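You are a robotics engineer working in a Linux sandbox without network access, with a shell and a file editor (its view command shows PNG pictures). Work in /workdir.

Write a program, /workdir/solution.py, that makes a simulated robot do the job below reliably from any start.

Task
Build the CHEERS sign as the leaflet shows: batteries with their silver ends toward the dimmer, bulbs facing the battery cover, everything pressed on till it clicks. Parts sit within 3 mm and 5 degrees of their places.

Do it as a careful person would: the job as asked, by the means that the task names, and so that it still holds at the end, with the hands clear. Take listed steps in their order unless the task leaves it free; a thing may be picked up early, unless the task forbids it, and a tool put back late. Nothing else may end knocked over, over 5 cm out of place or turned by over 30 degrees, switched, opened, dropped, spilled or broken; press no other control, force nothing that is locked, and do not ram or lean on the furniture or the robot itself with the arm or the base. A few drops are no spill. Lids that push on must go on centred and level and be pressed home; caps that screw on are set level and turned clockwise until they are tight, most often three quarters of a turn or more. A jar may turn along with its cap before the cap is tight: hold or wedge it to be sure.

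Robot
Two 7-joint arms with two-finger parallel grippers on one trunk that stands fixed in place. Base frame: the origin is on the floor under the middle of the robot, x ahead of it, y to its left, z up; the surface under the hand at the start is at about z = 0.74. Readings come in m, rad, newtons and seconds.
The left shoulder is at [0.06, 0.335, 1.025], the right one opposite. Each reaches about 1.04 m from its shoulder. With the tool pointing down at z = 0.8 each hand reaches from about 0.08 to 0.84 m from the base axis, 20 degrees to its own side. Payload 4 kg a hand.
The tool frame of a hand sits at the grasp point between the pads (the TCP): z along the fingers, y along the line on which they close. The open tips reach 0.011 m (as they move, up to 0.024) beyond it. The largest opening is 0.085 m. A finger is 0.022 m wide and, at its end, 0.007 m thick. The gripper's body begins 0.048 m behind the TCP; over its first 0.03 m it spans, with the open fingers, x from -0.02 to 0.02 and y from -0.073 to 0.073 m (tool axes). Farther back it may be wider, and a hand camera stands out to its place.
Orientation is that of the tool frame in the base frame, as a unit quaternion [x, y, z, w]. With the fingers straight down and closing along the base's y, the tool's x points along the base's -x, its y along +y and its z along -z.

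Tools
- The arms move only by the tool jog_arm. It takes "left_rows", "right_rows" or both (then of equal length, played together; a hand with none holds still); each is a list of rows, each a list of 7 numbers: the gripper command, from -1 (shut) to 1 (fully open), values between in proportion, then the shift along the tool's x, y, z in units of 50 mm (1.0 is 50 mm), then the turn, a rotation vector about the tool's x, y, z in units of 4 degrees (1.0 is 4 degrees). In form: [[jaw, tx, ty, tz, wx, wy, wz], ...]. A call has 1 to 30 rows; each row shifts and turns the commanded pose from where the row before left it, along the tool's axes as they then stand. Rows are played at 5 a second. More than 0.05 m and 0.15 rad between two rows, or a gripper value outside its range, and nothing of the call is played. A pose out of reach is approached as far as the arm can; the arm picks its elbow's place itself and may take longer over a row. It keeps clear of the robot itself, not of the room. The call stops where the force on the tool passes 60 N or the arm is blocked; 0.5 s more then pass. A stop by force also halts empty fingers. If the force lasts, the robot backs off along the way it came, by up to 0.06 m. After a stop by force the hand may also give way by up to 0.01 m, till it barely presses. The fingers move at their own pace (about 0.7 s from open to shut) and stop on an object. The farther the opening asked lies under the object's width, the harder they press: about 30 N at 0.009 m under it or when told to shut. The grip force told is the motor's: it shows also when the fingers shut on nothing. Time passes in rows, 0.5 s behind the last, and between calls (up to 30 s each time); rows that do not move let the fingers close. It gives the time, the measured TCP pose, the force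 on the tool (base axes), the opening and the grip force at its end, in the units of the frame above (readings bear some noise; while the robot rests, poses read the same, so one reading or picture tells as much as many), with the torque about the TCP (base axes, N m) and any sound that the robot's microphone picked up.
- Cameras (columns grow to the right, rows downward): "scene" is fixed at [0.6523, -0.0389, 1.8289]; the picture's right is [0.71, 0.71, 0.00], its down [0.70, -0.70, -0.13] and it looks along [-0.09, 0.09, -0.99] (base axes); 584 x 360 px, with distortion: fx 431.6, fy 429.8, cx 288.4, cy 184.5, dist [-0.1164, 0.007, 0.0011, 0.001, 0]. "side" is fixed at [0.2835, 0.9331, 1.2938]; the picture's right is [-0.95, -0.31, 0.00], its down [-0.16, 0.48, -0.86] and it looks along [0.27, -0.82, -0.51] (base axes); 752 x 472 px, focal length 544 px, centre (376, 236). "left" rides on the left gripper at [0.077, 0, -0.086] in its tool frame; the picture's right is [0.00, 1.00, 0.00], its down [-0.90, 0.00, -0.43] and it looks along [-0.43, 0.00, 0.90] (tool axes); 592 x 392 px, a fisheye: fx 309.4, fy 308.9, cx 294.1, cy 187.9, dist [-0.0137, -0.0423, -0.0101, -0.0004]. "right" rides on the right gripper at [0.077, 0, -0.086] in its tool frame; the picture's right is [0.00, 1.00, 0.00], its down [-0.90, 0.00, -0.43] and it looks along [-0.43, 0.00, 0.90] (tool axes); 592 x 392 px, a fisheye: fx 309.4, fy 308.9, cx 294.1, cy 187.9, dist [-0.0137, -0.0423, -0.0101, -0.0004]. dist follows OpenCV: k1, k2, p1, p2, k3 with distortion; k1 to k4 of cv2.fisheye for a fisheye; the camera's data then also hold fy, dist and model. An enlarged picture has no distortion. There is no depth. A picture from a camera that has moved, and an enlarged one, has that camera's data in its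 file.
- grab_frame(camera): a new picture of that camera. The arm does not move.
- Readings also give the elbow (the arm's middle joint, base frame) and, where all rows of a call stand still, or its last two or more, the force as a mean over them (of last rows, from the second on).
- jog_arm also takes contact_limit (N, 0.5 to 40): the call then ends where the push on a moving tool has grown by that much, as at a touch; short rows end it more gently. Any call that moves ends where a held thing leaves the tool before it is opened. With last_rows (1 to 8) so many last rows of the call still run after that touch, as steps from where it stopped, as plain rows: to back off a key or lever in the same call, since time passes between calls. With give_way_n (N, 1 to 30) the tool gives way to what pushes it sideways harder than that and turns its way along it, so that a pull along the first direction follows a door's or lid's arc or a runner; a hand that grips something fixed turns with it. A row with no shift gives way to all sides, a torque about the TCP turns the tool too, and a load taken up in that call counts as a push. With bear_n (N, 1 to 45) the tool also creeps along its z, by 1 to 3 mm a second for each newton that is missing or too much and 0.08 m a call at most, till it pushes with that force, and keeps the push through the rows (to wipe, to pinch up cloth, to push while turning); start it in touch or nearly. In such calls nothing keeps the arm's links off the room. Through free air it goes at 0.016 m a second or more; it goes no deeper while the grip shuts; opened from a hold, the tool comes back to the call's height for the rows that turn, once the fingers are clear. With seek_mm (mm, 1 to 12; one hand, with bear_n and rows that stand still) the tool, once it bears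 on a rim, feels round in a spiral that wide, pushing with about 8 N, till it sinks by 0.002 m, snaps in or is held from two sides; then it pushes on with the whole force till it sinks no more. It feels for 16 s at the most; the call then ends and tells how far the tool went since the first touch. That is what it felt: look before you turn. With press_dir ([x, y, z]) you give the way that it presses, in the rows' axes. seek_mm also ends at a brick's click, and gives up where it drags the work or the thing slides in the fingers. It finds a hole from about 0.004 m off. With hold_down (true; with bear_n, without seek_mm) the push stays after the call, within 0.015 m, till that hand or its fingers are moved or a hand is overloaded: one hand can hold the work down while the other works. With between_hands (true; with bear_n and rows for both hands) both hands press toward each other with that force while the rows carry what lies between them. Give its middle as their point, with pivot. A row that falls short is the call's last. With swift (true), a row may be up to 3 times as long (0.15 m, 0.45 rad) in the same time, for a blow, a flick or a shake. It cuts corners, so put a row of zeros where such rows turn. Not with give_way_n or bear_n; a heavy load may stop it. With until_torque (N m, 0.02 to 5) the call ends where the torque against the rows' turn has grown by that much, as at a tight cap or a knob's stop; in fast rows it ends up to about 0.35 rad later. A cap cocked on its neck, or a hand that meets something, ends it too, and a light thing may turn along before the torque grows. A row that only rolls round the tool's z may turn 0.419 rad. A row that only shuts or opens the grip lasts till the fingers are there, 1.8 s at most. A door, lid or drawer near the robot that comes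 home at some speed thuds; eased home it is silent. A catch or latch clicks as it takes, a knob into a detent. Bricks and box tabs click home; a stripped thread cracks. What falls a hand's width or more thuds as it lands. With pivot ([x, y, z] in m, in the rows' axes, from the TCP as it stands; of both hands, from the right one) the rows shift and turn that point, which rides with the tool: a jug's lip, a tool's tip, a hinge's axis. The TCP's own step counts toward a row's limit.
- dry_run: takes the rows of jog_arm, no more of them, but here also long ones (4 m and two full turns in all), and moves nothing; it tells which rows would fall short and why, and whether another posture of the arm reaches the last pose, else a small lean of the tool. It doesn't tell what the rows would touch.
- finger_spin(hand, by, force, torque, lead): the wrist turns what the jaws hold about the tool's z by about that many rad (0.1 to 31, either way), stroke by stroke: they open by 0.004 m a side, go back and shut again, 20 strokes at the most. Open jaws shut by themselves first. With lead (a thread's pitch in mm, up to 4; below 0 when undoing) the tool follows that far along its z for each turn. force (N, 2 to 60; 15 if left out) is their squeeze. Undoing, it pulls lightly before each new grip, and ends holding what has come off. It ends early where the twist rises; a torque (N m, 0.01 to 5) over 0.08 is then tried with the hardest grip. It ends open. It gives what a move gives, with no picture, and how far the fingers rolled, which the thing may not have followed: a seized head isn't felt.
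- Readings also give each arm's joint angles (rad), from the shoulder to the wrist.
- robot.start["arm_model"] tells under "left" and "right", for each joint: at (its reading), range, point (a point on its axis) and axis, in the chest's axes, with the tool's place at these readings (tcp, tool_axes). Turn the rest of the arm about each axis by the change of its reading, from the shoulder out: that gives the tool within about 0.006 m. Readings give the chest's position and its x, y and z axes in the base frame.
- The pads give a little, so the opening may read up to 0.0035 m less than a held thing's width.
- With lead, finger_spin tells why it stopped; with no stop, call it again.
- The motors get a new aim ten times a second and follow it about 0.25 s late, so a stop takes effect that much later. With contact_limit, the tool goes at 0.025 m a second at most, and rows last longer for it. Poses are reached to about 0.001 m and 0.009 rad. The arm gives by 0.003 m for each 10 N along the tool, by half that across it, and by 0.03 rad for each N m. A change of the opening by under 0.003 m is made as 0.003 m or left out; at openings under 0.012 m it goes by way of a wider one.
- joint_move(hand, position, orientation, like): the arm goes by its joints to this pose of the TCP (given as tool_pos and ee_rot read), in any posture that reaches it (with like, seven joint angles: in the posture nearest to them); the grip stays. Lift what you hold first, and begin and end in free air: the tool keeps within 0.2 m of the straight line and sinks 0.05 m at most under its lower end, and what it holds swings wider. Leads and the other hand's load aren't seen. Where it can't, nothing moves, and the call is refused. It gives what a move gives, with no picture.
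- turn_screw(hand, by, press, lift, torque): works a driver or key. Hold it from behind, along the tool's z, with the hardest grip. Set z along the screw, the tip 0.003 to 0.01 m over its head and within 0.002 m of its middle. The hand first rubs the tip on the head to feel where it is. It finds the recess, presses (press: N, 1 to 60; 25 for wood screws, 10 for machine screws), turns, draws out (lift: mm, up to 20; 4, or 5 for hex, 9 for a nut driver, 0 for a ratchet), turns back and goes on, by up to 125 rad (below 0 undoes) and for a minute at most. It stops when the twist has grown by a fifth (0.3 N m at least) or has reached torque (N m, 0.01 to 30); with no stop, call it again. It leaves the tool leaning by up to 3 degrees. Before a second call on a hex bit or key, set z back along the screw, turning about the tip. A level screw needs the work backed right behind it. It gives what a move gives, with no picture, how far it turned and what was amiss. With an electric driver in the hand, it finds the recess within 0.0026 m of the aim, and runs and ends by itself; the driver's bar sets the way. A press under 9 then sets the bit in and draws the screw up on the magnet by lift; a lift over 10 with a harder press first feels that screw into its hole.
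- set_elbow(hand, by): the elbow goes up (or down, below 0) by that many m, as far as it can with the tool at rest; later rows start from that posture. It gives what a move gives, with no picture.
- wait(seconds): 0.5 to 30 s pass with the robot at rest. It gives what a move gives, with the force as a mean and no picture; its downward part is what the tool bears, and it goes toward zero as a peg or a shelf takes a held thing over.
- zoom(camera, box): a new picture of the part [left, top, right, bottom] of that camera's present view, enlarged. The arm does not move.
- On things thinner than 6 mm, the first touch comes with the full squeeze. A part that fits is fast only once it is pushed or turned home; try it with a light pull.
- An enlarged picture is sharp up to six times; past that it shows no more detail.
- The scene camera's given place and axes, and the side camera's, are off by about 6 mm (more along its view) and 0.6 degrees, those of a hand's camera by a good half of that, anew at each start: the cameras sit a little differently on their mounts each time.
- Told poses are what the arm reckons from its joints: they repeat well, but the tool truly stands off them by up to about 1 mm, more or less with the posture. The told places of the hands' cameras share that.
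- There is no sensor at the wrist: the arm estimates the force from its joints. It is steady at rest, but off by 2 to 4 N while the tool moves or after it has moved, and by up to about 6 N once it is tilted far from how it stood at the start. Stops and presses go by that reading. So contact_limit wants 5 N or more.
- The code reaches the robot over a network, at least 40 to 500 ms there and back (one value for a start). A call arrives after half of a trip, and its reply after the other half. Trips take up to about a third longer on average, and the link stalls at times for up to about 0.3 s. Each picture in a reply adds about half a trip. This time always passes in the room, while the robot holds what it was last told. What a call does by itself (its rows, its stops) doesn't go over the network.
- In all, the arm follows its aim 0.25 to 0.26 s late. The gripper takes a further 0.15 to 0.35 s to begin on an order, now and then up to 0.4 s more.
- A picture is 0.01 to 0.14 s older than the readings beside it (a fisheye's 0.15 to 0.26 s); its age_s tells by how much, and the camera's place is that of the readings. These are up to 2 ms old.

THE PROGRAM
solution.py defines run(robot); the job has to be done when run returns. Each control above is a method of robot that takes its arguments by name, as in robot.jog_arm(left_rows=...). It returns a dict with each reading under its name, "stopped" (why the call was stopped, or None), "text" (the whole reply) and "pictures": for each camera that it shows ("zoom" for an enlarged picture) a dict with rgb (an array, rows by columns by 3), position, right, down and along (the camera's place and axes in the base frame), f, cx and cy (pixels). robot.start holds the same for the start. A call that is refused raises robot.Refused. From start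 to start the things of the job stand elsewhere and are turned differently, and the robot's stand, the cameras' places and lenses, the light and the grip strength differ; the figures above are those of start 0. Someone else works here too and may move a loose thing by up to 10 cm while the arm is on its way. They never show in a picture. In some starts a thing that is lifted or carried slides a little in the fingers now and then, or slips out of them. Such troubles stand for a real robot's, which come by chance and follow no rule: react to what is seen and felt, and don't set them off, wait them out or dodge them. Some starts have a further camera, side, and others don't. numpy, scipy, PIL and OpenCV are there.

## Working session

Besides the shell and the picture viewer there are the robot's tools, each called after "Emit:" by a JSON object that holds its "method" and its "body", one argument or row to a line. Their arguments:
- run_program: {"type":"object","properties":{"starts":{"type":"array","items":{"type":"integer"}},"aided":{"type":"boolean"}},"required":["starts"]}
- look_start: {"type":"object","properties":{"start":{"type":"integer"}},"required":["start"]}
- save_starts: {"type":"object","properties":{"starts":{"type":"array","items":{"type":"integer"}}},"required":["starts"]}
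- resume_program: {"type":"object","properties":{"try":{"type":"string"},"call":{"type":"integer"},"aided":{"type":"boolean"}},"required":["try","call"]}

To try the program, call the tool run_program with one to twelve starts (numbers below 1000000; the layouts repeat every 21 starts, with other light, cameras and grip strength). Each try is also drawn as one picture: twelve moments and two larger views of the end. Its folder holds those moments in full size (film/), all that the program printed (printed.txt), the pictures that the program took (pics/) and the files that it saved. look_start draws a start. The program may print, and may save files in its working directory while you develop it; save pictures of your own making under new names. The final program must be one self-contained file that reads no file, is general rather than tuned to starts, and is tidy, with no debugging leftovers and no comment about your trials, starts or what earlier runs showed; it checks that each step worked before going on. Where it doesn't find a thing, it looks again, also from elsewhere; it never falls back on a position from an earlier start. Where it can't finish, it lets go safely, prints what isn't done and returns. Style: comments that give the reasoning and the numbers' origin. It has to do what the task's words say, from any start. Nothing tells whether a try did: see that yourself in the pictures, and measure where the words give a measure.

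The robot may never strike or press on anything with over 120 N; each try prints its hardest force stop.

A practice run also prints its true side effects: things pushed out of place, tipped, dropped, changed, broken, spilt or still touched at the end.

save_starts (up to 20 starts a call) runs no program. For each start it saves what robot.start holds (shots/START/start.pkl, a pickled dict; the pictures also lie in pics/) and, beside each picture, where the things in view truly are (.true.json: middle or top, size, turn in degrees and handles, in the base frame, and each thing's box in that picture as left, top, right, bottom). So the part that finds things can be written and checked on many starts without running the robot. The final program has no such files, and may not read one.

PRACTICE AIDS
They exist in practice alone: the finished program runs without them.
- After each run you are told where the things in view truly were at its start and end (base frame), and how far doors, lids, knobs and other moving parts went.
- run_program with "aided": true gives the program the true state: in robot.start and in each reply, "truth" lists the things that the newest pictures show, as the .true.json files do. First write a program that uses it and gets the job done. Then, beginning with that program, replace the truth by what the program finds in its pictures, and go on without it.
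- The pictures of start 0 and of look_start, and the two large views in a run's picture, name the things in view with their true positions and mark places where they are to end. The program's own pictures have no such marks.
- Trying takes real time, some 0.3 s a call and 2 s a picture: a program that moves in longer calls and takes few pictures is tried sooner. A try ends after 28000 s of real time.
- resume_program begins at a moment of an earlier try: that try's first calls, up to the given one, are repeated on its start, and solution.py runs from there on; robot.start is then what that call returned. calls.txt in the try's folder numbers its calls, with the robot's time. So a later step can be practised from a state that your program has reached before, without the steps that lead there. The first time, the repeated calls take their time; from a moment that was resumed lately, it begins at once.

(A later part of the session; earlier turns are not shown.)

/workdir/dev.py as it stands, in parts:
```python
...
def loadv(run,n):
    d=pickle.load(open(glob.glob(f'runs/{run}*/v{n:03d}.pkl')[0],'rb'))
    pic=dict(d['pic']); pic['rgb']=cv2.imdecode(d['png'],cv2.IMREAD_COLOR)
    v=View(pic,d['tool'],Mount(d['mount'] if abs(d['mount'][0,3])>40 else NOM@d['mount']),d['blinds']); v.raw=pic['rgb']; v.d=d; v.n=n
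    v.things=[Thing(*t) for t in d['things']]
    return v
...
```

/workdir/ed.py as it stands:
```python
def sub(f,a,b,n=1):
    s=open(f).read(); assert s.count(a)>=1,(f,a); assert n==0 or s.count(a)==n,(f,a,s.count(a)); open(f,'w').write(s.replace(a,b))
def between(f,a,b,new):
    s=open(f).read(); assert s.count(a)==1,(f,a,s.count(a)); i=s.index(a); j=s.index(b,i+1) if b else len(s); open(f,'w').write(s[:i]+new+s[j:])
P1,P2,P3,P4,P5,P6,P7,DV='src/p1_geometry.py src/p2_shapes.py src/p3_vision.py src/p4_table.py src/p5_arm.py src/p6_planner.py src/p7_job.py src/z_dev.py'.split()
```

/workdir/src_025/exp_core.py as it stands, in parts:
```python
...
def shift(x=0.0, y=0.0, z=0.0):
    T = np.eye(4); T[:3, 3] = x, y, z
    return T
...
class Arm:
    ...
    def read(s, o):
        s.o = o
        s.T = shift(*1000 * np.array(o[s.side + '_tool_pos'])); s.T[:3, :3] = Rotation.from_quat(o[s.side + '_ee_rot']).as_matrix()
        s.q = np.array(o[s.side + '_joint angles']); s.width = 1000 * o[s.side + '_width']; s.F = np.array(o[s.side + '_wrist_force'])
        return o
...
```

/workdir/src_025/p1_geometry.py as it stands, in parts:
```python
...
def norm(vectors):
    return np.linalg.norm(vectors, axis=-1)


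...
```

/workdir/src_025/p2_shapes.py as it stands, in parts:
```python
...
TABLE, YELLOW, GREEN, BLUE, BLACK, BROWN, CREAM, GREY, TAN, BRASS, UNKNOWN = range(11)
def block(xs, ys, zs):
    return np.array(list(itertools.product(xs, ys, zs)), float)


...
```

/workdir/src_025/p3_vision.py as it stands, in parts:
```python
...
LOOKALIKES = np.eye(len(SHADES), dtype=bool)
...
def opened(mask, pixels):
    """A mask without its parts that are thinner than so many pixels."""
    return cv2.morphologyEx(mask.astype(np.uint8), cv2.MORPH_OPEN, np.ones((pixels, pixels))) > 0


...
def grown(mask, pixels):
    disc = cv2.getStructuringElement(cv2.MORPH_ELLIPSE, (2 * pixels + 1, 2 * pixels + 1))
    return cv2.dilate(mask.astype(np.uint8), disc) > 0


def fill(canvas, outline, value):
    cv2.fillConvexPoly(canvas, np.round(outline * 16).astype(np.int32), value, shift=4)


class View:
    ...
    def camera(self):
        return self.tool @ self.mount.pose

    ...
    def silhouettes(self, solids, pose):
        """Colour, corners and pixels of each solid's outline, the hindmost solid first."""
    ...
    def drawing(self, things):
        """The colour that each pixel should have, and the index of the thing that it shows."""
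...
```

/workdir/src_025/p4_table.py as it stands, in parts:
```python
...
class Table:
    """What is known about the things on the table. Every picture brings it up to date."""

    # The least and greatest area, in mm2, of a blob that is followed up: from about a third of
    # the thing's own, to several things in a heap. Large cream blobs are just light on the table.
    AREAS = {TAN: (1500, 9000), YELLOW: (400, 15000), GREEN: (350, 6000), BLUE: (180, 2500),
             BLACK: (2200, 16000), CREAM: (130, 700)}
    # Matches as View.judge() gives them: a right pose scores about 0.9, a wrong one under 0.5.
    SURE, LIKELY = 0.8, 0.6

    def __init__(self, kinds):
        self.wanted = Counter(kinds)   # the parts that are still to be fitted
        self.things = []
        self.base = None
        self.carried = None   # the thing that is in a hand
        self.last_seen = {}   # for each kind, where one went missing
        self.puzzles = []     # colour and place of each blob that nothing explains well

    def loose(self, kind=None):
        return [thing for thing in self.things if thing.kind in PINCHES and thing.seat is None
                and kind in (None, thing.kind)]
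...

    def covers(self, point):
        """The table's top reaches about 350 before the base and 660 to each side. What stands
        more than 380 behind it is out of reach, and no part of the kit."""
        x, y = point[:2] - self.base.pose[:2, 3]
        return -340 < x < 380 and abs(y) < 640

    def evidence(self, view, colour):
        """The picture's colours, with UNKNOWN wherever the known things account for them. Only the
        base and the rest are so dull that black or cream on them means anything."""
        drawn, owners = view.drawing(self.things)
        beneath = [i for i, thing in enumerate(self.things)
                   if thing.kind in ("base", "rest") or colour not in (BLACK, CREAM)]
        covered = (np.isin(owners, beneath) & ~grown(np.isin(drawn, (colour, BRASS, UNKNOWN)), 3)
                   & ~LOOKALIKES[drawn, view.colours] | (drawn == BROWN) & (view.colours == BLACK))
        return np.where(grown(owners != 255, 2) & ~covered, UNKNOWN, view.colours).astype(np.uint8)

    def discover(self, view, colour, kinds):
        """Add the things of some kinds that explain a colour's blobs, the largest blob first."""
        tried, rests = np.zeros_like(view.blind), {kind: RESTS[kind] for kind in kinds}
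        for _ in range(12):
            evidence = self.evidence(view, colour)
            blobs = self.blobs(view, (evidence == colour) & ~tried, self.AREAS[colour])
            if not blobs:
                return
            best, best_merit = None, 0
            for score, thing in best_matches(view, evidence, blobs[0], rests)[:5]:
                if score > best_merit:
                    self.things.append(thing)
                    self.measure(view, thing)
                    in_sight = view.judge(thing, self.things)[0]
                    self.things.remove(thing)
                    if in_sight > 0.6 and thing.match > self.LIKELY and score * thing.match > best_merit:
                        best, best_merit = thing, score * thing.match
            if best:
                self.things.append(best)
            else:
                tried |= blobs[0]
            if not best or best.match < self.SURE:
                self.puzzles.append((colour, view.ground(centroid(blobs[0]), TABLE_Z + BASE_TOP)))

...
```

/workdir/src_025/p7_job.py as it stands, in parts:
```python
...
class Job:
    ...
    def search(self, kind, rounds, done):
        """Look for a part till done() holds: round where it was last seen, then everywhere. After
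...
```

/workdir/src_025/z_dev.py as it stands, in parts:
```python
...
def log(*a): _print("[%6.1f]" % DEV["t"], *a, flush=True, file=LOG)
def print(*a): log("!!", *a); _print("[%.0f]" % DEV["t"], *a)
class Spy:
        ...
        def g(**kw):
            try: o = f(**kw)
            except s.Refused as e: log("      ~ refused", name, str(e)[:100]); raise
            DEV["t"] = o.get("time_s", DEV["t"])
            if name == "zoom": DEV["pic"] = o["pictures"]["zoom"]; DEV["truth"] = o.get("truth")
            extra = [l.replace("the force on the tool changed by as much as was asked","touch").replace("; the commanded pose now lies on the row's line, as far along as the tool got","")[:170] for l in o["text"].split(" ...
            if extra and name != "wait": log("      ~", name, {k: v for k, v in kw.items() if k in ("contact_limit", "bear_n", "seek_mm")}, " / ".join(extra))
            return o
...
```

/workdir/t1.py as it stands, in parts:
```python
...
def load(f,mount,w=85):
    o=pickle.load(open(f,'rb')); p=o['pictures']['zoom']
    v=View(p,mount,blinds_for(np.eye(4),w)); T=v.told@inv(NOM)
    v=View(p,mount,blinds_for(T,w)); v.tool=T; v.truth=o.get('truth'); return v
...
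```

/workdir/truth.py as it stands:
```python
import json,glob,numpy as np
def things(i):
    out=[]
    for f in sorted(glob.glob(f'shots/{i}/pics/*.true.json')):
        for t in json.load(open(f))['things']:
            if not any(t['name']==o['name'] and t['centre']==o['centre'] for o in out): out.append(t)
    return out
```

```bash
cd /workdir && export OMP_NUM_THREADS=1 && python lg.py 025_start69 636 700 all | cut -c1-170; cat sv2.py; python - <<'E'
import pickle,numpy as np
np.set_printoptions(precision=0,suppress=True)
for n in range(50,58):
    d=pickle.load(open('runs/025_start69/v%03d.pkl'%n,'rb')); c=d['tool']@d['mount']
    print(n,d['side'],d['tool'][:3,3],c[:3,3],c[:3,3]+c[:3,2]*(750-c[2,3])/c[2,2])
E
```

```text
== runs/025_start69
[ 636.6] v49 + new C [327.8 135.3 750.6] yaw -27.4 down 1.00 0.89
[ 636.6] search -> True
[ 636.6] TAKE left C [327.8 135.3 750.6] yaw -27.4 down pinch 1 slant 33 lean 0 open 61
[ 656.8] lower h -0.3 True err [-0.3 -0.1] [-0.1 -0. 0.3]
[ 660.9] PUT C [374.8 230.7 778. ] yaw -30.0 std
[ 669.6] ~ joint_move {} stopped (left hand): the held thing left the tool; the commanded pose is now the measured one
[ 671.6] !! Setback: the C has slipped out of the fingers
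[ 671.6] SEARCH C 2
# python sv2.py run:n run:n ...  -> overlay and colour classes side by side
from dev import *
ims=[]
for a in sys.argv[1:]:
    run,n=a.split(':'); v=loadv(run,int(n)); th=v.things
    if v.d['held']: i,g,m=v.d['held']; th[i].pose=v.d['tool']@g
    im=overlay(v,th,1); cv2.putText(im,a,(5,25),0,.7,(0,255,255),2); ims+=[im,PAL[v.colours]]
grid(ims,4,'v/a.png',450)
50 left [335. 149. 831.] [281.  46. 863.] [364. 207. 750.]
51 left [354. 204. 960.] [ 411.  178. 1062.] [335. 212. 750.]
52 left [ 326.  206. 1011.] [ 351.  242. 1122.] [335. 217. 750.]
53 left [ 616.  173. 1042.] [ 628.  169. 1161.] [701. 148. 750.]
54 left [ 615.  471. 1042.] [ 628.  473. 1161.] [701. 490. 750.]
55 left [ 418.  488. 1053.] [ 458.  505. 1165.] [427. 491. 750.]
56 left [ 418.  154. 1053.] [ 457.  133. 1165.] [427. 149. 750.]
57 right [ 418. -192. 1054.] [ 462. -177. 1159.] [ 427. -191.  750.]
```

```bash
cd /workdir && export OMP_NUM_THREADS=1 && python sv2.py 025_start69:51 025_start69:52 025_start69:55 025_start69:56
```

```text
(no output)
```

View /workdir/v/a.png

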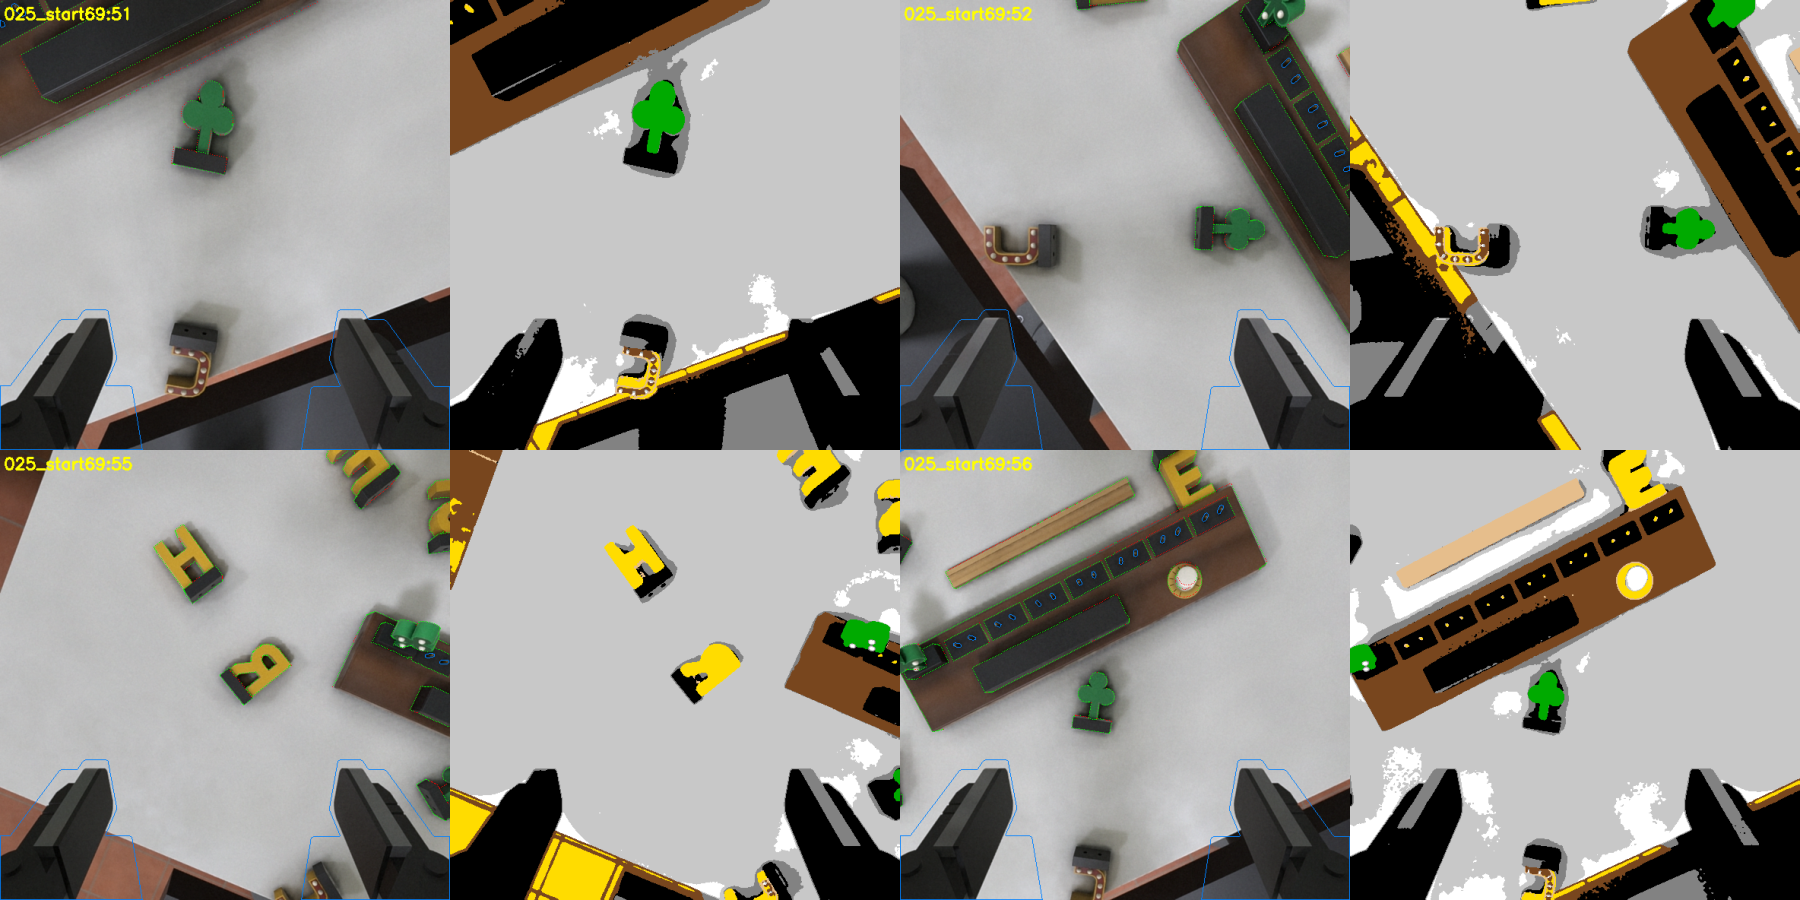

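```bash
cd /workdir && export OMP_NUM_THREADS=1 && cat > t31.py <<'E'
import re,glob,pickle,numpy as np,os
np.set_printoptions(precision=0,suppress=True)
rows=[]
for f in sorted(glob.glob('runs/01[4-9]_*/log.txt')+glob.glob('runs/02[0125]_*/log.txt')):
    L=open(f).read().split('\n'); d=os.path.dirname(f)
    m=[re.search(r'calibrated .* base \[(.*?)\]',l) for l in L]; m=[x for x in m if x]
    if not m: continue
    base=np.array(m[-1][1].split(),float)
    for i,l in enumerate(L):
        s=re.search(r'the (\w+) has slipped out',l)
        if not s: continue
        ctx=' '.join(re.sub(r'^\[.*?\] +','',x)[:22] for x in L[max(0,i-2):i])
        phase=[x for x in L[:i] if re.search(r'TAKE| PUT| FIT',x)][-1]
        for l2 in L[i+1:i+25]:
            n=re.search(r'v(\d+) +\+ new %s \[(.*?)\]'%s[1],l2) or re.search(r'()-> %s \[(.*?)\]'%s[1],l2)
            if n:
                p=np.array(n[2].split(),float)
                t=float(re.match(r'\[\s*([\d.]+)',l)[1])
                # first view after the slip
                calls=[c.split() for c in open(d+'/calls.txt')]
                k=sum(1 for c in calls if len(c)>3 and c[3]=='zoom' and float(c[1])<t)+1
                try: v=pickle.load(open(d+'/v%03d.pkl'%k,'rb'))
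                except Exception: break
                c=v['tool']@v['mount']; g=c[:3,3]+c[:3,2]*(740-c[2,3])/c[2,2]
                rows.append((np.linalg.norm((p-g)[:2]),s[1],d[5:],g[:2]-base[:2],(p-g)[:2],re.search(r'TAKE|PUT|FIT',phase)[0],'joint_move' in ctx))
                break
for r in sorted(rows,key=lambda r:r[0]): print('%.0f'%r[0],*r[1:])
print(len(rows))
E
python t31.py
```

```text
0 R 025_start68 [-156.   39.] [-0.  0.] TAKE False
1 shamrock 021_start57 [-119. -191.] [ 1. -1.] TAKE False
2 E 025_start68 [-169.  -45.] [ 2. -2.] TAKE False
4 E 021_start50 [-155.    2.] [-1. -4.] FIT True
4 S 017_start14 [-143.  -77.] [-1. -4.] PUT True
4 battery 022_start95 [-175.  128.] [-3.  3.] FIT True
4 H 021_start59 [-104.   78.] [3. 3.] PUT True
4 battery 021_start56 [-95.  40.] [-4. -0.] FIT True
4 E 021_start54 [-150.  -74.] [-0. -4.] TAKE False
4 battery 025_start65 [132. 192.] [-0.  4.] FIT True
5 battery 021_start55 [-149.   -4.] [-0.  5.] PUT True
5 battery 020_start45 [195.  -2.] [4. 2.] TAKE False
5 battery 020_start45 [195.  -1.] [ 4. -2.] TAKE False
5 E 017_start14 [-147.  -58.] [-3.  4.] TAKE False
5 C 021_start48 [-150.  -40.] [ 5. -2.] TAKE False
5 R 018_start17 [160. 167.] [ 4. -3.] TAKE False
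6 shamrock 022_start50 [ 194. -213.] [ 5. -3.] TAKE False
6 cover 025_start68 [-244.   38.] [ 6. -2.] TAKE False
6 E 021_start50 [-155. -142.] [ 2. -6.] PUT True
6 battery 021_start55 [-78.  12.] [-1.  6.] FIT True
7 E 022_start75 [-149.  -80.] [-1. -6.] TAKE False
7 shamrock 019_start26 [  46. -319.] [0. 7.] TAKE False
7 cover 021_start56 [211.  60.] [6. 4.] TAKE False
7 S 021_start56 [-126.  -69.] [-2. -7.] PUT True
8 battery 020_start22 [ 217. -242.] [8. 3.] TAKE False
8 C 021_start57 [  25. -298.] [ 8. -3.] TAKE False
8 R 022_start95 [157. 180.] [-6.  5.] TAKE False
8 shamrock 019_start26 [-219.   81.] [-8.  1.] FIT True
8 H 021_start54 [-155.  198.] [-6. -6.] PUT True
9 knob 017_start14 [ 171. -207.] [ 7. -6.] FIT True
9 shamrock 020_start44 [  40. -431.] [-8.  5.] PUT True
9 H 022_start75 [-151.  200.] [ 3. -9.] PUT False
10 shamrock 021_start48 [-183. -161.] [8. 5.] PUT True
10 S 019_start26 [101. 413.] [ 8. -5.] PUT True
11 shamrock 022_start95 [-125. -197.] [-10.   3.] FIT True
14 E 017_start14 [-133. -149.] [13. -5.] PUT True
14 battery 021_start55 [ 188. -220.] [-13.   7.] TAKE False
16 E 022_start76 [-124. -124.] [  6. -15.] TAKE False
19 C 017_start13 [-229.  -27.] [ 13. -14.] PUT True
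20 E 021_start54 [-82. 362.] [19.  4.] PUT True
21 E 021_start54 [-100.  424.] [21.  0.] PUT True
23 C 016_start9 [-132. -113.] [  5. -22.] PUT True
26 E 016_start9 [ -38. -233.] [-10. -24.] TAKE False
26 C 021_start56 [-132. -345.] [ 5. 25.] TAKE False
26 E 019_start32 [-56. 331.] [-7. 25.] TAKE False
27 R 021_start56 [ -86. -101.] [-26.  -7.] FIT True
28 shamrock 020_start44 [ -44. -319.] [24. 13.] PUT True
29 E 016_start9 [ -34. -283.] [-14.  26.] PUT True
30 C 021_start59 [  42. -316.] [-26.  15.] TAKE False
34 E 025_start50 [122. 348.] [-27.  22.] PUT True
34 E 019_start26 [-141.   27.] [29. 19.] PUT True
35 S 025_start67 [-129.  -13.] [35. -5.] PUT True
36 E 021_start55 [-100.  -38.] [11. 34.] FIT True
37 shamrock 021_start55 [-116. -311.] [ 8. 36.] PUT True
37 R 019_start30 [-158.    0.] [-16.  34.] TAKE False
37 C 022_start75 [-152.  -40.] [ 28. -24.] TAKE False
39 shamrock 020_start44 [-176. -412.] [ 29. -26.] PUT True
39 S 019_start26 [-139. -112.] [32. 23.] FIT True
41 C 022_start76 [-237.    9.] [-6. 41.] PUT True
42 shamrock 020_start36 [-110. -134.] [-18. -38.] PUT True
46 C 020_start23 [-153. -204.] [ -6. -46.] TAKE False
46 S 021_start49 [-128.   22.] [ 42. -20.] PUT True
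54 shamrock 019_start30 [ 129. -266.] [ 21. -50.] PUT True
56 R 025_start50 [-156.  -38.] [ 30. -48.] PUT True
57 S 019_start26 [-148. -120.] [57. -3.] TAKE False
57 battery 020_start37 [36. 26.] [56. 12.] FIT True
58 shamrock 020_start38 [ 168. -185.] [55. 19.] PUT True
60 shamrock 019_start22 [-142.  -46.] [ 39. -45.] PUT True
65 S 025_start70 [126. 360.] [65.  3.] PUT True
65 S 020_start22 [-143. -120.] [ 15. -64.] PUT True
66 S 022_start95 [-140. -124.] [-36. -56.] FIT True
68 S 025_start55 [ 93. 472.] [55. 40.] PUT True
69 R 017_start13 [-146.  -41.] [-39.  57.] TAKE False
69 E 020_start23 [-156.  -83.] [55. 42.] FIT True
70 S 020_start22 [-107.   12.] [-63.  30.] PUT True
70 shamrock 020_start23 [ -64. -339.] [42. 56.] PUT True
72 E 020_start46 [-78. 126.] [-68.  25.] FIT True
74 C 021_start56 [-148. -274.] [ 16. -72.] PUT True
88 E 020_start46 [-124.  194.] [ 34. -81.] PUT True
88 E 017_start16 [-149.  -81.] [  5. -88.] TAKE False
91 C 017_start16 [-189.    0.] [-34. -84.] PUT True
93 C 021_start48 [-127.  119.] [-90.  21.] PUT True
95 R 025_start67 [-148.  127.] [-43.  84.] PUT True
99 H 020_start38 [218. 205.] [ 94. -29.] PUT True
102 shamrock 019_start32 [-127.  -77.] [-17. 100.] PUT True
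105 knob 017_start17 [-144. -106.] [ 57. -88.] TAKE False
113 E 020_start23 [-147.  -27.] [ 96. -59.] PUT True
120 C 025_start69 [-223.   63.] [-89.  81.] PUT True
134 S 025_start50 [ -65. -110.] [-92. -98.] FIT True
135 S 019_start32 [-137. -110.] [-32. 131.] PUT True
90
```

```bash
cd /workdir && export OMP_NUM_THREADS=1 && sed -n 1,200p src/p3_vision.py; cat dev.py
```

```text
# ------------------------------------------------------------------------------------------
# Seeing. The shapes are drawn into a picture and compared with it: coarsely by their colours,
# then finely by their edges.
# ------------------------------------------------------------------------------------------

# Typical colours as red, green and blue relative to the table's, in the order of the names.
SHADES = np.array([(0.9, 0.9, 0.9), (1.03, 0.82, 0.27), (0.26, 0.67, 0.39), (0.29, 0.41, 0.68),
                   (0.22, 0.22, 0.21), (0.43, 0.31, 0.24), (1.15, 1.14, 1.11), (0.7, 0.7, 0.68),
                   (0.85, 0.68, 0.46), (0.91, 0.75, 0.38), (1, 1, 1)])
# What a colour (the row) may pass for in glare or in deep shadow.
LOOKALIKES = np.eye(len(SHADES), dtype=bool)
LOOKALIKES[BLACK, GREY] = LOOKALIKES[YELLOW, TAN] = LOOKALIKES[BROWN, [BLACK, GREY, TAN]] = True
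# The colour by which each kind is looked for.
SOUGHT = {YELLOW: ("C", "H", "E", "R", "S"), GREEN: ("shamrock",), BLUE: ("battery",),
          TAN: ("rest",), BLACK: ("cover",), CREAM: ("knob",)}
COLOURS = {kind: colour for colour, kinds in SOUGHT.items() for kind in kinds}


def tones(rgb):
    """Brightness, which shadows change and so counts less, and two hues, which they leave."""
    red, green, blue = np.moveaxis(np.log(rgb + 0.03), -1, 0)
    return np.stack([0.2 * (red + green + blue), red - blue, green - (red + blue) / 2], -1)


def balanced(rgb):
    """The picture divided by the table's colour, which takes out cast, exposure and vignette."""
    rgb = rgb.astype(np.float32)
    small = cv2.resize(rgb, None, fx=0.125, fy=0.125, interpolation=cv2.INTER_AREA)
    light, pale = small.mean(2), np.ptp(small, axis=2) < 0.3 * small.max(2)
    if pale.sum() < 50:
        return rgb / max(rgb.max(), 1)
    table = pale & (light > 0.75 * np.percentile(light[pale], 90))
    white = np.median(small[table], 0)
    table &= np.ptp(small / white, axis=2) < 0.12
    weight = cv2.GaussianBlur(table.astype(np.float32), (0, 0), 7)[..., None]
    local = (cv2.GaussianBlur(small * table[..., None], (0, 0), 7) + 0.02 * white) / (weight + 0.02)
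    return rgb / cv2.resize(np.maximum(local, 1), rgb.shape[1::-1])


def classify(rgb):
    """A colour name for each pixel. Glare adds white and shadow darkens, but neither changes the
    hue much: red is at -24 degrees, brown -8, tan 4, yellow 12, green 110 and blue -170."""
    red, green, blue = np.moveaxis(cv2.GaussianBlur(rgb, (0, 0), 1.0), -1, 0)
    light, warm, lime = (red + green + blue) / 3, red - blue, green - (red + blue) / 2
    hue = np.digitize(np.degrees(np.arctan2(lime, warm)), (-70, -17, -1.5, 6.5, 50, 150))
    chroma = np.hypot(warm, lime)
    vivid = np.array([BLUE, BROWN, BROWN, TAN, YELLOW, GREEN, BLUE], np.uint8)[hue]
    # Wood is never as saturated as a letter: its chroma stays under 0.85 of its lightness. The red
    # groove in a letter's front counts as the letter; it has a chroma over 0.34, dark wood under 0.28.
    vivid[np.isin(hue, (1, 3)) & (chroma > 0.85 * light) | (vivid == BROWN) & (chroma > 0.31)] = YELLOW
    # Yellow has to be strong, since a letter also tints the table in its gaps. Glare may halve
    # that over a whole face; so does the blur along an edge, but only a few pixels wide.
    needed = 0.04 + light * np.array([0.15, 0.09, 0.09, 0.25, 0.4, 0.15, 0.15])[hue]
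    washed = opened(np.isin(vivid, (YELLOW, GREEN)) & (light > 0.75) & (abs(chroma / needed - 0.85) < 0.3), 5)
    # Grey is deep shadow, or black with glare on it. Cream is 7 to 25 % lighter than the table round it.
    neutral = np.array([BLACK, GREY, TABLE], np.uint8)[np.digitize(light, (0.36, 0.62))]
    around = cv2.medianBlur(np.clip(200 * light, 0, 200).astype(np.uint8), 81) / 200
    neutral[light > 1.06 * np.maximum(around, 0.8)] = CREAM
    return np.where((chroma > needed) | washed, vivid, neutral)


def opened(mask, pixels):
    """A mask without its parts that are thinner than so many pixels."""
    return cv2.morphologyEx(mask.astype(np.uint8), cv2.MORPH_OPEN, np.ones((pixels, pixels))) > 0


def plugged(mask, area):
    """A mask with its holes filled, up to an area in pixels."""
    _, labels, stats, _ = cv2.connectedComponentsWithStats((~mask).astype(np.uint8), connectivity=4)
    return mask | (stats[labels, cv2.CC_STAT_AREA] < area)


def grown(mask, pixels):
    disc = cv2.getStructuringElement(cv2.MORPH_ELLIPSE, (2 * pixels + 1, 2 * pixels + 1))
    return cv2.dilate(mask.astype(np.uint8), disc) > 0


def fill(canvas, outline, value):
    cv2.fillConvexPoly(canvas, np.round(outline * 16).astype(np.int32), value, shift=4)


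class View:
    """One enlarged (so undistorted) picture from a hand's camera."""

    def __init__(self, picture, tool, mount, blinds):
        """The camera is taken to ride on the tool's pose, so that what it measures is true relative
        to the fingers in any posture. blinds are the robot's own solids."""
        self.tool, self.mount = tool, mount
        self.focal, self.centre = picture["f"], np.array([picture["cx"], picture["cy"]])
        self.rgb = balanced(picture["rgb"])
        self.colours = classify(self.rgb)
        for colour in (YELLOW, GREEN):   # a bulb covers some 50 mm2, and counts as its figure
            bulb = 70 * (self.focal / (self.camera[2, 3] - TABLE_Z)) ** 2
            self.colours[plugged(self.colours == colour, bulb)] = colour
        blind = np.zeros_like(self.colours)
        for _, _, outline in self.silhouettes([(UNKNOWN, solid) for solid in blinds], np.eye(4)):
            fill(blind, outline, 1)
        self.blind = grown(blind, 3)
        self.fringe = grown(np.pad(self.blind[1:-1, 1:-1], 1, constant_values=True), 4)

    @property
    def camera(self):
        return self.tool @ self.mount.pose

    def distance(self, thing):
        return norm(thing.middle - self.camera[:3, 3])

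    def pixels(self, points, pose=UPRIGHT):
        local = carry(inv(self.camera) @ pose, points)
        return self.focal * local[:, :2] / np.maximum(local[:, 2:], 1) + self.centre

    def ray(self, pixel):
        return self.camera[:3, :3] @ np.r_[(pixel - self.centre) / self.focal, 1]

    def ground(self, pixel, height):
        """Where a pixel's ray meets a level plane."""
        ray = self.ray(pixel)
        return self.camera[:3, 3] + ray * (height - self.camera[2, 3]) / min(ray[2], -1e-3)

    def read(self, image, pixels, outside):
        column, row = np.round(pixels).astype(int).T
        inside = (column >= 0) & (row >= 0) & (column < image.shape[1]) & (row < image.shape[0])
        return np.where(inside, image[row * inside, column * inside], outside)

    def shows_whole(self, thing):
        return not self.read(self.fringe, self.pixels(thing_skin(thing.kind), thing.pose), True).any()

    def silhouettes(self, solids, pose):
        """Colour, corners and pixels of each solid's outline, the hindmost solid first."""
        seen_from = inv(self.camera) @ pose
        if solids[-1][0] == CREAM:
            solids = [(colour, corners) for colour, corners in solids
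                      if colour != CREAM or (corners.mean(0) - KNOB.mean(0)) @ pose[2, :3] > 3]
        elif inv(seen_from)[2, 3] < solids[0][1][:, 2].max():
            solids = solids[::-1]
        for colour, corners in solids:
            # What lies less than 25 mm ahead of the lens is cut off.
            depth = corners @ seen_from[2, :3] + seen_from[2, 3] - 25
            front = depth > 0
            if not front.any():
                continue
            if not front.all():
                share = depth[front, None] / (depth[front, None] - depth[~front])
                cuts = corners[front, None] + share[..., None] * (corners[~front] - corners[front, None])
                corners = np.vstack([corners[front], cuts.reshape(-1, 3)])
            local = carry(seen_from, corners)
            pixels = self.focal * local[:, :2] / local[:, 2:] + self.centre
            hull = cv2.convexHull(pixels.astype(np.float32), returnPoints=False).ravel()
            yield colour, corners[hull], pixels[hull]

    def drawing(self, things):
        """The colour that each pixel should have, and the index of the thing that it shows."""
        base = next((thing for thing in things if thing.kind == "base"), None)

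        def layer(thing):
            if thing.kind == "rest":
                return 0, 0
            if thing is base or thing.kind == "cover" and thing.seat is not None:
                return 2, thing is not base
            behind = False
            if base:   # the base hides what lies beyond the face of it that is turned away
                point, eye = carry(inv(base.pose), np.array([thing.middle, self.camera[:3, 3]]))
                nearest = np.clip(point, (-225, -50, 0), (225, 50, BASE_TOP))
                behind = (eye - nearest) @ (point - nearest) < 0
            return (1 if behind else 3), -self.distance(thing)

        colours, owners = np.zeros_like(self.colours), np.full_like(self.colours, 255)
        for thing in sorted(things, key=layer):
            for colour, _, outline in self.silhouettes(SHAPES[thing.kind], thing.pose):
                fill(colours, outline, colour)
                fill(owners, outline, things.index(thing))
        colours[self.blind], owners[self.blind] = UNKNOWN, 254
        return colours, owners

    def rim(self, thing, things, drawing):
        """Points every 2 mm along the thing's visible edges, with the edges' outward normals in
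        the picture and the step in tone that is expected across them."""
        found = [(np.zeros((0, 3)), np.zeros((0, 2)), np.zeros(0, int))]
        for colour, corners, pixels in self.silhouettes(SHAPES[thing.kind], thing.pose):
            sides, steps = np.roll(corners, -1, 0) - corners, np.roll(pixels, -1, 0) - pixels
            run = np.r_[0, np.cumsum(norm(sides))]
            marks = np.arange(1, run[-1], 2.0)
            side = np.searchsorted(run, marks) - 1
            points = corners[side] + sides[side] * ((marks - run[side]) / norm(sides[side]))[:, None]
            normals = steps[side] @ [[0, -1], [1, 0]] / (norm(steps[side])[:, None] + 1e-9)
            found.append((points, normals, np.full(len(side), colour)))
        points, normals, inner = map(np.concatenate, zip(*found))
        colours, owners = drawing
        pixels = self.pixels(points, thing.pose)
        outer = self.read(colours, pixels + 2.5 * normals, UNKNOWN)
        keep = ((self.read(colours, pixels - 2 * normals, UNKNOWN) == inner) & (inner != UNKNOWN)
                & (self.read(owners, pixels - 2 * normals, 255) == things.index(thing))
                & (outer != inner) & (outer != UNKNOWN)
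                & ~((inner == GREY) & (outer == TABLE)))   # grey on the table looks like shadow
        if thing.kind == "base":
            # A side that is seen within 20 degrees of edge-on mirrors the table, and hides its lower edge.
            side = ((pixels - self.pixels(points + (0, 0, BASE_TOP), thing.pose)) * normals).sum(1)
            keep &= (points[:, 2] > 2) | (side * self.distance(thing) > 9 * self.focal)
        return points[keep], normals[keep], tones(SHADES[inner[keep]]) - tones(SHADES[outer[keep]])

import pickle, json, time, sys, glob
exec(''.join(open(f).read() for f in sorted(glob.glob('src/p[1-9]_*.py'))))
np.set_printoptions(precision=2,suppress=True,linewidth=170)
NAME={'battery':'battery','battery cover':'cover','dimmer knob':'knob','shamrock':'shamrock','sign base':'base','cell rest':'rest','leaflet':'leaflet'}
def tthing(t):
    n=NAME.get(t['name']) or t['name'][0].upper()
    T=shift(*np.array(t['centre'])*1000)@turn('z',t['yaw'])
    if n=='leaflet': return Thing(n,shift(t['centre'][0]*1000,t['centre'][1]*1000,740)@turn('z',t['yaw'])@shift(y=-96))
    if n in FIGURES and t['tilt']>45: T=T@turn('x',t['tilt'])
    if n=='battery': T=T@turn('y',90)
    else: T=T@shift(z=-t['size'][2]*500)
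    if n=='base': T[2,3]=740
    return Thing(n,T)
def overlay(view,things,scale=1):
    im=np.clip(view.rgb*190,0,255).astype(np.uint8)[:,:,::-1].copy()
    im=cv2.resize(im,None,fx=scale,fy=scale,interpolation=cv2.INTER_CUBIC)
    d=view.drawing(things)
    for m,col in((view.blind,(255,0,255)),(d[0]==UNKNOWN,(255,128,0))):
        cs,_=cv2.findContours(m.astype(np.uint8),cv2.RETR_LIST,cv2.CHAIN_APPROX_NONE)
        cv2.drawContours(im,[c*scale for c in cs],-1,col,1)
    for t in things:
        P,N,C=view.rim(t,things,d); px=view.pixels(P,t.pose); e=view.edges(px,N,C,3)
        for p,x in zip(px,e): cv2.circle(im,tuple(np.round((p+.5)*scale-.5).astype(int).tolist()),1 if scale>1 else 0,(0,255,0) if abs(x)<1.5 else (0,0,255),-1)
    return im
PAL=np.array([(200,200,200),(0,220,255),(0,170,0),(255,60,0),(0,0,0),(30,70,120),(255,255,255),(130,130,130),(140,190,230),(0,150,200),(255,0,255)],np.uint8)
def blinds_for(T,w): return [carry(T,block(*b)) for b in finger_boxes(w,fingertip(w))+hand_boxes(w,fingertip(w))[:3]]
def loadv(run,n):
    d=pickle.load(open(glob.glob(f'runs/{run}*/v{n:03d}.pkl')[0],'rb'))
    pic=dict(d['pic']); pic['rgb']=cv2.imdecode(d['png'],cv2.IMREAD_COLOR)
    v=View(pic,d['tool'],Mount(d['mount'] if abs(d['mount'][0,3])>40 else NOM@d['mount']),d['blinds']); v.raw=pic['rgb']; v.d=d; v.n=n
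    v.things=[Thing(*t) for t in d['things']]
    return v
def desc(t):
    up = t.pose[2, :3]
    yaw = heading(t.pose[:3, 2] if t.kind == 'battery' else t.pose[:3, 0])
    return "%s %s yaw %.1f up %s" % (t.kind, t.middle, yaw, np.array2string(up, precision=2))
def grid(ims,cols,out,width=None):
    if width: ims=[cv2.resize(i,(width,int(width*i.shape[0]/i.shape[1])),interpolation=cv2.INTER_AREA) for i in ims]
    while len(ims)%cols: ims=ims+[np.zeros_like(ims[0])]
    cv2.imwrite(out,np.vstack([np.hstack(ims[i:i+cols]) for i in range(0,len(ims),cols)]))
def load008(s,ns=range(1,17)):
    M=pickle.load(open('mounts008.pkl','rb'))[s]; mounts={k:Mount(NOM@p) for k,p in M.items()}; vs=[]
    for n in ns:
        d=pickle.load(open(f'runs/008_start{s}/v{n:03d}.pkl','rb'))
        pic=dict(d['pic']); pic['rgb']=cv2.imdecode(d['png'],cv2.IMREAD_COLOR)
        v=View(pic,d['tool'],mounts[d['side']],d['blinds']); v.raw=pic['rgb']; v.d=d; v.n=n; vs.append(v)
    return vs,[Thing(*t) for t in d['things']]
ST=[1,2,3,4,6,7,8,9,10,11,12]
CN='TABLE YELLOW GREEN BLUE BLACK BROWN CREAM GREY TAN BRASS UNKNOWN'.split()
NOM=shift(77,0,-86)@turn('y',-25.45)@turn('z',90)
```

```bash
cd /workdir && export OMP_NUM_THREADS=1 && cat > t32.py <<'E'
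from dev import *
import os
for d in sorted(glob.glob('runs/025_*')+glob.glob('runs/022_*')):
    run=d[5:]; out={'front':[], 'left':[], 'right':[]}
    for n in range(11,20):
        v=loadv(run,n); b=[t for t in v.things if t.kind=='base'][0].pose[:3,3]
        off=opened(~np.isin(v.colours,(TABLE,CREAM))&~grown(v.blind,12),9)
        k,lab,st,ce=cv2.connectedComponentsWithStats(off.astype(np.uint8))
        for i in range(1,k):
            if st[i,4]<3000: continue
            px=np.argwhere(lab==i)[::7,::-1]
            rays=np.c_[(px-v.centre)/v.focal,np.ones(len(px))]@v.camera[:3,:3].T
            g=v.camera[:3,3]+rays*((740-v.camera[2,3])/np.minimum(rays[:,2],-1e-3))[:,None]-b
            c=np.median(g,0)
            if c[0]<-340 and (abs(g[:,1])<500).any(): out['front'].append(np.percentile(g[abs(g[:,1])<500,0],99.5))
            if c[1]>640 and (abs(g[:,0])<280).any(): out['left'].append(np.percentile(g[abs(g[:,0])<280,1],.5))
            if c[1]<-640 and (abs(g[:,0])<280).any(): out['right'].append(np.percentile(g[abs(g[:,0])<280,1],99.5))
    print(run,np.round(b[:2]),{k:np.round(x).astype(int).tolist() for k,x in out.items()})
E
python t32.py
```

```text
022_start47 [656. 101.] {'front': [-345, -348], 'left': [660], 'right': []}
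022_start50 [556. 250.] {'front': [], 'left': [660, 661], 'right': []}
022_start53 [554. 253.] {'front': [-346], 'left': [658, 660], 'right': []}
022_start55 [555. 200.] {'front': [-345, -347, -344], 'left': [660, 661], 'right': []}
022_start63 [554. 150.] {'front': [], 'left': [660, 658], 'right': []}
022_start64 [557. 100.] {'front': [-343, -344, -341], 'left': [659], 'right': []}
022_start74 [556. 251.] {'front': [-347, -347, -342, -343], 'left': [659, 661], 'right': []}
022_start75 [606.  98.] {'front': [-344, -343], 'left': [658], 'right': []}
022_start76 [551. 201.] {'front': [-345], 'left': [660, 660], 'right': []}
022_start78 [560. 100.] {'front': [-345, -345, -342], 'left': [659], 'right': []}
022_start79 [606. 152.] {'front': [-344, -344, -342], 'left': [658, 659], 'right': []}
022_start95 [557. 251.] {'front': [-344, -346, -343, -346], 'left': [662, 660], 'right': []}
025_start116 [554. 250.] {'front': [-347, -344, -347, -344], 'left': [660, 661], 'right': []}
025_start50 [554. 250.] {'front': [], 'left': [660, 661], 'right': []}
025_start55 [557. 200.] {'front': [-346, -346, -344], 'left': [660, 660], 'right': []}
025_start60 [608.  47.] {'front': [-345], 'left': [], 'right': []}
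025_start61 [605. 101.] {'front': [-344, -344], 'left': [661], 'right': []}
025_start65 [559. 151.] {'front': [-343], 'left': [660, 660], 'right': []}
025_start66 [553. 100.] {'front': [-345, -346], 'left': [660], 'right': []}
025_start67 [604. 150.] {'front': [], 'left': [661, 660], 'right': []}
025_start68 [657. 100.] {'front': [-344], 'left': [659], 'right': []}
025_start69 [556. 150.] {'front': [-345, -345, -343], 'left': [659, 660], 'right': []}
025_start70 [603. 101.] {'front': [-342, -343], 'left': [658], 'right': []}
025_start71 [556. 251.] {'front': [-345], 'left': [660, 659], 'right': []}
```

```bash
cd /workdir && export OMP_NUM_THREADS=1 && python - <<'E'
from ed import *
between(P4,'''    def covers(self, point):''','''    def discover(self''','''    def covers(self, point):
        x, y = point[:2] - self.base.pose[:2, 3]
        return self.TOP[0][0] < x < self.TOP[0][1] and self.TOP[1][0] < y < self.TOP[1][1]

    def evidence(self, view, colour):
        """The picture's colours, with UNKNOWN wherever the known things account for them, and off the
        table, where the floor's tiles could pass for letters. Only the base and the rest are so dull
        that black or cream on them means anything."""
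        drawn, owners = view.drawing(self.things)
        beneath = [i for i, thing in enumerate(self.things)
                   if thing.kind in ("base", "rest") or colour not in (BLACK, CREAM)]
        covered = (np.isin(owners, beneath) & ~grown(np.isin(drawn, (colour, BRASS, UNKNOWN)), 3)
                   & ~LOOKALIKES[drawn, view.colours] | (drawn == BROWN) & (view.colours == BLACK))
        top, (near, _), sides = np.zeros_like(drawn), *self.TOP
        for _, _, outline in view.silhouettes([(TABLE, block((near, 900), sides, (0, 0.1)))],
                                              shift(*self.base.pose[:3, 3])):
            fill(top, outline, 1)
        return np.where(grown(owners != 255, 2) & ~covered | (top == 0), UNKNOWN, view.colours)

''')
sub(P4,'''    SURE, LIKELY = 0.8, 0.6
''','''    SURE, LIKELY = 0.8, 0.6
    # Where parts can lie, in x and y from the base: the table's edges are 345 before it and 660 to
    # each side. What stands more than 380 behind it is out of reach, and no part of the kit.
    TOP = (-338, 380), (-645, 645)
''')
E
cat t30.py; cat t7.py; python -c "
import numpy as np
print(np.where(np.array([True]),10,np.array([3],np.uint8)).dtype, np.__version__)"; python t30.py 025_start69:51 025_start69:52 025_start69:56
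```

```text
from dev import *
for a in sys.argv[1:]:
    run,n=a.split(':'); v=loadv(run,int(n)); tb=Table(k for k,_ in STEPS); tb.things=v.things
    tb.base=next(t for t in tb.things if t.kind=='base')
    for t in tb.things:
        if t.seat is not None: tb.wanted[t.kind]-=1
    tb.wanted['battery']=0
    edge=lambda: [desc(t)+' m%.2f s%.2f'%(t.match,t.sided) for t in tb.loose() if t.kind in FIGURES and abs(t.pose[2,1])<.9]
    print(a,edge(),dict(tb.lacking())); tb.update(v); print('    ->',edge(),dict(tb.lacking()))
from dev import *
import truth
JJ=[]
def cmp(tb,T):
    miss=[];used=set();errs=[]
    for t in T:
        if t.kind in('leaflet',): continue
        c=[x for x in tb.things if x.kind==t.kind and norm(x.middle-t.middle)<12]
        if not c: miss.append(desc(t)); continue
        x=c[0]; used.add(x)
        if t.kind=='battery': a=angle(x.pose[:3,2],t.pose[:3,2])
        else: a=min(norm(untwist(inv(x.pose@w)@t.pose)[3:]) for w in twins(t.kind))
        JJ.append(x.sided) if x.kind in REVERSALS and x.sided==0 and print('unsided',desc(x)) else 0; errs.append((norm((x.middle-t.middle)),a))
        if a>6 or errs[-1][0]>5: print('    OFF',desc(x),'true',desc(t))
    for m in miss: print('    MISS',m)
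    for x in tb.things:
        if x not in used and x.kind!='leaflet': print('    FALSE',desc(x))
    print('    err max',np.max(errs,0),'mean',np.mean(errs,0))
if __name__=='__main__':
  for s in eval(sys.argv[1]):
    vs,T=load008(s); T=[tthing(t) for t in truth.things(s)]; tb=Table(k for k,_ in STEPS); t0=time.time()
    ok=tb.find_base(vs[0]); b=next(t for t in T if t.kind=='base')
    print(s,ok,untwist(inv(b.pose)@tb.base.pose),'%.1f'%(time.time()-t0),)
    t0=time.time(); lf=sighted_leaflet(vs[8:10],tb.base); tl=[t for t in T if t.kind=='leaflet']
    0 and print('    leaflet',lf and (lf.pose[:2,3],heading(lf.pose[:3,0])),tl and (tl[0].pose[:2,3],heading(tl[0].pose[:3,0])),'%.1f'%(time.time()-t0))
    if lf: tb.things.append(lf)
    t0=time.time()
    for v in vs[10:]:
        before=list(tb.things); tb.follow_base(v); tb.update(v)
        for t in before:
            if t not in tb.things: print('    v%d lost'%v.n,desc(t),np.round(v.judge(t,tb.things+[t]),2))
    print('    t %.1f'%(time.time()-t0)); cmp(tb,T)
uint8 2.3.5
025_start69:51 [] {'C': 1}
    -> [] {'C': 1}
025_start69:52 [] {'C': 1}
    -> [] {'C': 1}
025_start69:56 [] {'C': 1}
    -> [] {'C': 1}
```

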